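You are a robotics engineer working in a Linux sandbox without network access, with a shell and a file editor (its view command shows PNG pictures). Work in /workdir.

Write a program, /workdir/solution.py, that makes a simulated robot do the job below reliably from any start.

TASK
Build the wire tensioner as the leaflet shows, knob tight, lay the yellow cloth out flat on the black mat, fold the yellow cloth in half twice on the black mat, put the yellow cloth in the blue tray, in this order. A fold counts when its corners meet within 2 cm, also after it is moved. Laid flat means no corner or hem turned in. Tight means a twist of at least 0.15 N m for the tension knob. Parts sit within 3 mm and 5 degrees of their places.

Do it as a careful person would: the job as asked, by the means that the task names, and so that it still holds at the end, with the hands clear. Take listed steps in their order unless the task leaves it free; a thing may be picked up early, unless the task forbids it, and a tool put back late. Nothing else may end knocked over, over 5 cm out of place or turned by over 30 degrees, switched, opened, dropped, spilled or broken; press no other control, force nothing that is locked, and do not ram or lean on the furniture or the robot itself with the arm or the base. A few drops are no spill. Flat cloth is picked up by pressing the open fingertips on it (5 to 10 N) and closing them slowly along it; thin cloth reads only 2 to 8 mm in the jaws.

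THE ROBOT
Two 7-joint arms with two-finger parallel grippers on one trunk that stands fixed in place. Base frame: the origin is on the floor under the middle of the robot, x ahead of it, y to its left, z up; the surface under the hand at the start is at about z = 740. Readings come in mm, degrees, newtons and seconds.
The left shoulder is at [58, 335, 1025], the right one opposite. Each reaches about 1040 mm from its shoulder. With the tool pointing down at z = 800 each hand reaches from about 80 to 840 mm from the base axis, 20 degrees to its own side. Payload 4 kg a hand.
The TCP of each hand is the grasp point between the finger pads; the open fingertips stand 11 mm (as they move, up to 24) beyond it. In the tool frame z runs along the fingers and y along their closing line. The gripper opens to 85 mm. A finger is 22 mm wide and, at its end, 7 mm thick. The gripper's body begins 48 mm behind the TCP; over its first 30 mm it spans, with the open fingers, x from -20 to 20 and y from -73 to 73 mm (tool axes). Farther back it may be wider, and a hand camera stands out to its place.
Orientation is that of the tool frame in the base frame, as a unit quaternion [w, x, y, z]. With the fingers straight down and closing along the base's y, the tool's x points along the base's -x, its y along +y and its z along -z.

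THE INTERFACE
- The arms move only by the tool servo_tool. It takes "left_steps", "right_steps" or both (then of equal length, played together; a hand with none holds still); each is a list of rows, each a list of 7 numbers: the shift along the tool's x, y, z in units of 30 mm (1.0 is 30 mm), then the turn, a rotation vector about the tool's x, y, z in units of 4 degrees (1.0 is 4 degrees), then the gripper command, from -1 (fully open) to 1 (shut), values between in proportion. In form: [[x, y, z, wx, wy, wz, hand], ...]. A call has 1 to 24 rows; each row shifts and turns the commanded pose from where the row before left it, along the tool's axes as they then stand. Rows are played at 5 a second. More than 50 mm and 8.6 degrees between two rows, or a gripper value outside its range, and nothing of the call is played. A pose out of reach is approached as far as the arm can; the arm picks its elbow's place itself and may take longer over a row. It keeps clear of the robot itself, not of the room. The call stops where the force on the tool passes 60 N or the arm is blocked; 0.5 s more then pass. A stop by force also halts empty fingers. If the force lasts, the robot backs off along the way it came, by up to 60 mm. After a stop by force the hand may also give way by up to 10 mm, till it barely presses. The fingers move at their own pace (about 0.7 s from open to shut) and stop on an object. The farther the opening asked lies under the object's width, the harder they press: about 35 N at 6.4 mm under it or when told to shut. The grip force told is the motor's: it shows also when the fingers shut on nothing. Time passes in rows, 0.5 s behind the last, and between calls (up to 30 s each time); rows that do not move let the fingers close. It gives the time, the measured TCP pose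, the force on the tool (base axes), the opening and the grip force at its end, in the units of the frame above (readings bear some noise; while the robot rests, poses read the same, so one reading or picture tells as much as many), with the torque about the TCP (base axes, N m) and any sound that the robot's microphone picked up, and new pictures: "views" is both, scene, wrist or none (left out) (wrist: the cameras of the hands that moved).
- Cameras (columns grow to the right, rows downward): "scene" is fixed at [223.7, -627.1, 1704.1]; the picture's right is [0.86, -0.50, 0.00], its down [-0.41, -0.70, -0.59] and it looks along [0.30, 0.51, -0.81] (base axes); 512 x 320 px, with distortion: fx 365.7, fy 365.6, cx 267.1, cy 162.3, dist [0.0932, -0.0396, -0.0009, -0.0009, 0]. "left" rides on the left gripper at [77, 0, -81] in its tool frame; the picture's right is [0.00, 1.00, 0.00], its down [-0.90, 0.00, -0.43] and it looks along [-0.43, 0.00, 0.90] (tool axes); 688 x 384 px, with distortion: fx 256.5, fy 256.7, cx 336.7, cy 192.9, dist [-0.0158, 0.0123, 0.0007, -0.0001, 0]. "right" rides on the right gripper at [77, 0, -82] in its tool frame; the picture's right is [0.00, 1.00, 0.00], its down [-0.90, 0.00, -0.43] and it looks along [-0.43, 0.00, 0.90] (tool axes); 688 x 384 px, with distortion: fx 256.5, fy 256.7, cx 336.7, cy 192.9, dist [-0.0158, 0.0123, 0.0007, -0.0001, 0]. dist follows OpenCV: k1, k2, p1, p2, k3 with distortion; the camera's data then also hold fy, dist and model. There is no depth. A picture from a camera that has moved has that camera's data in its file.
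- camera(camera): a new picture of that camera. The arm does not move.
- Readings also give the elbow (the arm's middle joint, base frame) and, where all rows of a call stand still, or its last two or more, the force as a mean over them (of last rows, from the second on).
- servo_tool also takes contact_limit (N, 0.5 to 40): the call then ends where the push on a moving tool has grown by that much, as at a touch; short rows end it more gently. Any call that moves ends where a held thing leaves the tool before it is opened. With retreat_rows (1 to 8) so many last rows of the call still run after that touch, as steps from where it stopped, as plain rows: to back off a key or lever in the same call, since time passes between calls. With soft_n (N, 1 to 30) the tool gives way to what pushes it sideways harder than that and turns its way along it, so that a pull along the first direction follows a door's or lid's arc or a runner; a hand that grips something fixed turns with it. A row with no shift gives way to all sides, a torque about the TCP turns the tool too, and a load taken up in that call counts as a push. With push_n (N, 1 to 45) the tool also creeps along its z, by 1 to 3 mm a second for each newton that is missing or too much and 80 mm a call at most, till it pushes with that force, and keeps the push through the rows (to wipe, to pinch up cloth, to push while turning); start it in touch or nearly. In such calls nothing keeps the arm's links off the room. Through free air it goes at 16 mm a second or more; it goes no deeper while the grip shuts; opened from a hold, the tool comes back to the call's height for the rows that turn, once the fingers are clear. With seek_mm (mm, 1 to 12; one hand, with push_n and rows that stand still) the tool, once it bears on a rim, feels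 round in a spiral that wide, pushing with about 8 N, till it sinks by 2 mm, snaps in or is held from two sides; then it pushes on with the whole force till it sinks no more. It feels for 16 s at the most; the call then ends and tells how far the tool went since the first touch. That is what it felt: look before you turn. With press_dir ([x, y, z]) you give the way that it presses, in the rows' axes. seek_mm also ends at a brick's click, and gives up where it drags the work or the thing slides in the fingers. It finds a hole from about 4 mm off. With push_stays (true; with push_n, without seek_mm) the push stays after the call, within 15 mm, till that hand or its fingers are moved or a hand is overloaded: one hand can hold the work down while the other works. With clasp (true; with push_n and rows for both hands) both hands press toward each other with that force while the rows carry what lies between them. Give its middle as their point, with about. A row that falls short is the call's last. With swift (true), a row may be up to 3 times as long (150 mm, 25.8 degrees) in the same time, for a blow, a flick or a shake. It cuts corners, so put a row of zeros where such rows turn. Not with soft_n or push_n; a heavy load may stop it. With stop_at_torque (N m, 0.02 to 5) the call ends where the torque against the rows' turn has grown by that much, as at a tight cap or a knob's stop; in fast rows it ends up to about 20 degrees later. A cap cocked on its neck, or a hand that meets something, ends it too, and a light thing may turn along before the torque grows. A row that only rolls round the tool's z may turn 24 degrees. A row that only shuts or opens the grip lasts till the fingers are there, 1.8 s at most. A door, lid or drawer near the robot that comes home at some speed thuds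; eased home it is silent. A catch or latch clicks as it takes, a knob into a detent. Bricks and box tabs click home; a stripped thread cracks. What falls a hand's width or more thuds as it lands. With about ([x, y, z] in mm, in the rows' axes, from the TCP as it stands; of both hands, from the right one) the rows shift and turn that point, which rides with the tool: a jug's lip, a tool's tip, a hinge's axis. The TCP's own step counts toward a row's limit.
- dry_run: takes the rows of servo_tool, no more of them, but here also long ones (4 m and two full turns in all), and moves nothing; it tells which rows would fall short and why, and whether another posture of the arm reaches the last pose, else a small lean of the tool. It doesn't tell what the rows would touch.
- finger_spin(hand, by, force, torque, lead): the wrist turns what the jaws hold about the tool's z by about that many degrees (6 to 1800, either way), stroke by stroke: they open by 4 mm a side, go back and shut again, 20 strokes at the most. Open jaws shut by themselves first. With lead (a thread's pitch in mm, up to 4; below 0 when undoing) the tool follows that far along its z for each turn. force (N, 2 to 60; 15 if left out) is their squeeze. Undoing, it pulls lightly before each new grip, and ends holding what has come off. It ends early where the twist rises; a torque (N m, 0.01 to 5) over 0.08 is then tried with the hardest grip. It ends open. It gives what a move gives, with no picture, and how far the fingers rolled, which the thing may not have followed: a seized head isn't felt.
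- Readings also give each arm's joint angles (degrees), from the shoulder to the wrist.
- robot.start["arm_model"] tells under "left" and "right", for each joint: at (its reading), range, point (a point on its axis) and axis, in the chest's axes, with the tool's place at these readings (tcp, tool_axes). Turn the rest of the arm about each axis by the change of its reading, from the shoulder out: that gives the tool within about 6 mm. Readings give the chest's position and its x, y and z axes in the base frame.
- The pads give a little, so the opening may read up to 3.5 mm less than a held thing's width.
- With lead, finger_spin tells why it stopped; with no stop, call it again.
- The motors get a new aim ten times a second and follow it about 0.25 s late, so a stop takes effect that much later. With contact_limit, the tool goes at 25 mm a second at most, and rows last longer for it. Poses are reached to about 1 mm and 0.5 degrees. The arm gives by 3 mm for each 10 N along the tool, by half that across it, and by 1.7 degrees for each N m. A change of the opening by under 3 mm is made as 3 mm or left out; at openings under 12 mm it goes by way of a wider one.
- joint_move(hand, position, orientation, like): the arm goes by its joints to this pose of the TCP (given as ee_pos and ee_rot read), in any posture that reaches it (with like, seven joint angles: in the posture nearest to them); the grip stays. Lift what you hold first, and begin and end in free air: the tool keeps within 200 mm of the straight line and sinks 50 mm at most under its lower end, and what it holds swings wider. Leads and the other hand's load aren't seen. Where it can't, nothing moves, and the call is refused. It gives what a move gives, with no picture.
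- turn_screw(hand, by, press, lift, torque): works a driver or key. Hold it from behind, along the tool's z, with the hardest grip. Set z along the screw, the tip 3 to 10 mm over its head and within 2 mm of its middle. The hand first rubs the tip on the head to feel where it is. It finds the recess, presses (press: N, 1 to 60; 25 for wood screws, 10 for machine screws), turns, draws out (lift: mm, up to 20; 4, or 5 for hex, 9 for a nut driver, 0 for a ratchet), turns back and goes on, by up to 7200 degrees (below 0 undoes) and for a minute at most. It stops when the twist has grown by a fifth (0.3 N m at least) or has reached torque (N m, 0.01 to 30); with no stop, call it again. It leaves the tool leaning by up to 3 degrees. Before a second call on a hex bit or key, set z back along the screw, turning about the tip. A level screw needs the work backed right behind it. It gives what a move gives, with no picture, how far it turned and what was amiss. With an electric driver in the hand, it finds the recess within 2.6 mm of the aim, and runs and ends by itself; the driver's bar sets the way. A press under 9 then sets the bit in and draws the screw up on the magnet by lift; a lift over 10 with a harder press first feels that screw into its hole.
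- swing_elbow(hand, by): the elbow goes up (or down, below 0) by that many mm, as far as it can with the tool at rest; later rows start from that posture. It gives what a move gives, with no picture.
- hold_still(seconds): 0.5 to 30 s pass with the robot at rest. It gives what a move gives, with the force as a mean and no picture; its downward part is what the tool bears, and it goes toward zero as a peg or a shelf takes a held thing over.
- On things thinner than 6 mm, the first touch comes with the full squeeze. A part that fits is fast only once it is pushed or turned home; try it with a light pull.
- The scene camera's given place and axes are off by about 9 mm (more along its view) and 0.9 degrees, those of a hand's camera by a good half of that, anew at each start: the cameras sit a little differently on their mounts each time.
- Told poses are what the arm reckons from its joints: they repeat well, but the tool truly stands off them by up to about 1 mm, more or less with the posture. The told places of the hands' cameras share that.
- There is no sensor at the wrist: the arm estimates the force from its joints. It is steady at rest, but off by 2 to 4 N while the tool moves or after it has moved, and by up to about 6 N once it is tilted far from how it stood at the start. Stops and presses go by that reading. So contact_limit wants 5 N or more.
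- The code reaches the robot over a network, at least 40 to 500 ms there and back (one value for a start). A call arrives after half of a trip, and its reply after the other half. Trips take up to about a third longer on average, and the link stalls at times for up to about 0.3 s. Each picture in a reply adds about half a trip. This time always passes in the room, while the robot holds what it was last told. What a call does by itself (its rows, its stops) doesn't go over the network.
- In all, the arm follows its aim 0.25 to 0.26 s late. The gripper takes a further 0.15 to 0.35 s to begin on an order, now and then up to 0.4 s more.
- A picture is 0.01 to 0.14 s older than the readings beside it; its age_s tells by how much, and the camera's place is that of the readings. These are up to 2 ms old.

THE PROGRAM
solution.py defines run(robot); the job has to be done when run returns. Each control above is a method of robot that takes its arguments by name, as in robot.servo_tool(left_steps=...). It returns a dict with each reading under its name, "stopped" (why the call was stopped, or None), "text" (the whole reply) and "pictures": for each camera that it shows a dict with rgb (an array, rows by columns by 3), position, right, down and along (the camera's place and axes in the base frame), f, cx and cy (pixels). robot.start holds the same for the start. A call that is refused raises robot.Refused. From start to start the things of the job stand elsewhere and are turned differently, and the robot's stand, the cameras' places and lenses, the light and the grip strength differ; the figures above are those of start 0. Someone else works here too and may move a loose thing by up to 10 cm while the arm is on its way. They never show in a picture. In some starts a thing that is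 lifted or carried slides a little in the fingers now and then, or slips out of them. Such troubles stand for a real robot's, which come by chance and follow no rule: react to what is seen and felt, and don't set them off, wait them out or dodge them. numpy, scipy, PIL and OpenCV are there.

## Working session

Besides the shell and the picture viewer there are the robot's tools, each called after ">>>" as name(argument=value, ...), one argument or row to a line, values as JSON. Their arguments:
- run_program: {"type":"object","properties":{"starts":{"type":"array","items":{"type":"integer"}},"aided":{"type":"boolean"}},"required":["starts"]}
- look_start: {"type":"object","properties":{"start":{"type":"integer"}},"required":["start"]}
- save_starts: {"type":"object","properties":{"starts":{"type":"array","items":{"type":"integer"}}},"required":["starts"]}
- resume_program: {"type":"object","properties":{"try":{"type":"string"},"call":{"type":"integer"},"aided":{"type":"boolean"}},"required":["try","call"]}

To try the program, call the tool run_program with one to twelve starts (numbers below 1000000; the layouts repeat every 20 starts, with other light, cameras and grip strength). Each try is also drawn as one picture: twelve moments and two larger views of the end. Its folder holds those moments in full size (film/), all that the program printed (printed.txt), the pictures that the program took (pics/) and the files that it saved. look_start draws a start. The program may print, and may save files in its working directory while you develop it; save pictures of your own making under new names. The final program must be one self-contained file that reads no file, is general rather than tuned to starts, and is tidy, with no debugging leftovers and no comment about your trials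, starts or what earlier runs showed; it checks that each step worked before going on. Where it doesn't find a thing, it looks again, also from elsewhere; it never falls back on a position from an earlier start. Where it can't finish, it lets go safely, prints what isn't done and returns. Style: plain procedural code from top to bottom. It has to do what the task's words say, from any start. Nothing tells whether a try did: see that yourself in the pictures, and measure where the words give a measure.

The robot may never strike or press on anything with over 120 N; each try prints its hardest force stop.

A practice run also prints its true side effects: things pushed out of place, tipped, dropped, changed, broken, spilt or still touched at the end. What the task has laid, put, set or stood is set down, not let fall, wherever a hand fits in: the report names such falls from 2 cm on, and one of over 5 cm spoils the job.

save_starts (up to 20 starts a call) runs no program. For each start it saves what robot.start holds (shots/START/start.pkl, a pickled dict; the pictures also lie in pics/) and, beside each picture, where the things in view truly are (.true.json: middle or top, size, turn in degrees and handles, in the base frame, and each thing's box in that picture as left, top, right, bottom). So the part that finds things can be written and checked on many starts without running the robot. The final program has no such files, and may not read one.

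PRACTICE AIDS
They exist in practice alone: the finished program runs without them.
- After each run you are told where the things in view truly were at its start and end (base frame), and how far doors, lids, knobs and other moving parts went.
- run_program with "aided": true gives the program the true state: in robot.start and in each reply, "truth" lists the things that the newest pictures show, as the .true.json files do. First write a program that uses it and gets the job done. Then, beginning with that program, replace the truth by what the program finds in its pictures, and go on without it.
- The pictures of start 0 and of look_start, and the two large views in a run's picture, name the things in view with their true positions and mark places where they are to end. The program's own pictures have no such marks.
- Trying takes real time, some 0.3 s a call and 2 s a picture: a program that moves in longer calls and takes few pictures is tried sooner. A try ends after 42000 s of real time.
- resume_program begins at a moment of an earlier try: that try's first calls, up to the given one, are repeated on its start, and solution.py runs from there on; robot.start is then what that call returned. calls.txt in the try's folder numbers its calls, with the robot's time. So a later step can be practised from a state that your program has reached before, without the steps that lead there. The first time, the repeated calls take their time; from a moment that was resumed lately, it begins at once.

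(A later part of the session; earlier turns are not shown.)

View /workdir/tmp/m.png

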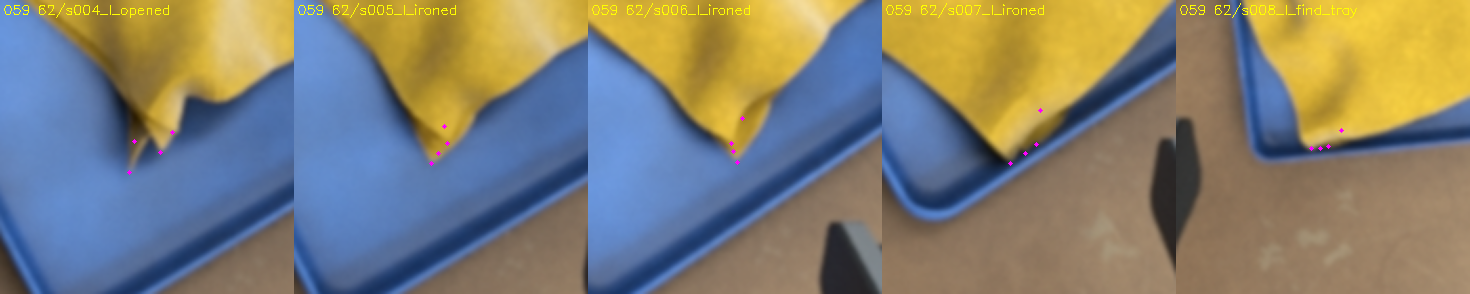

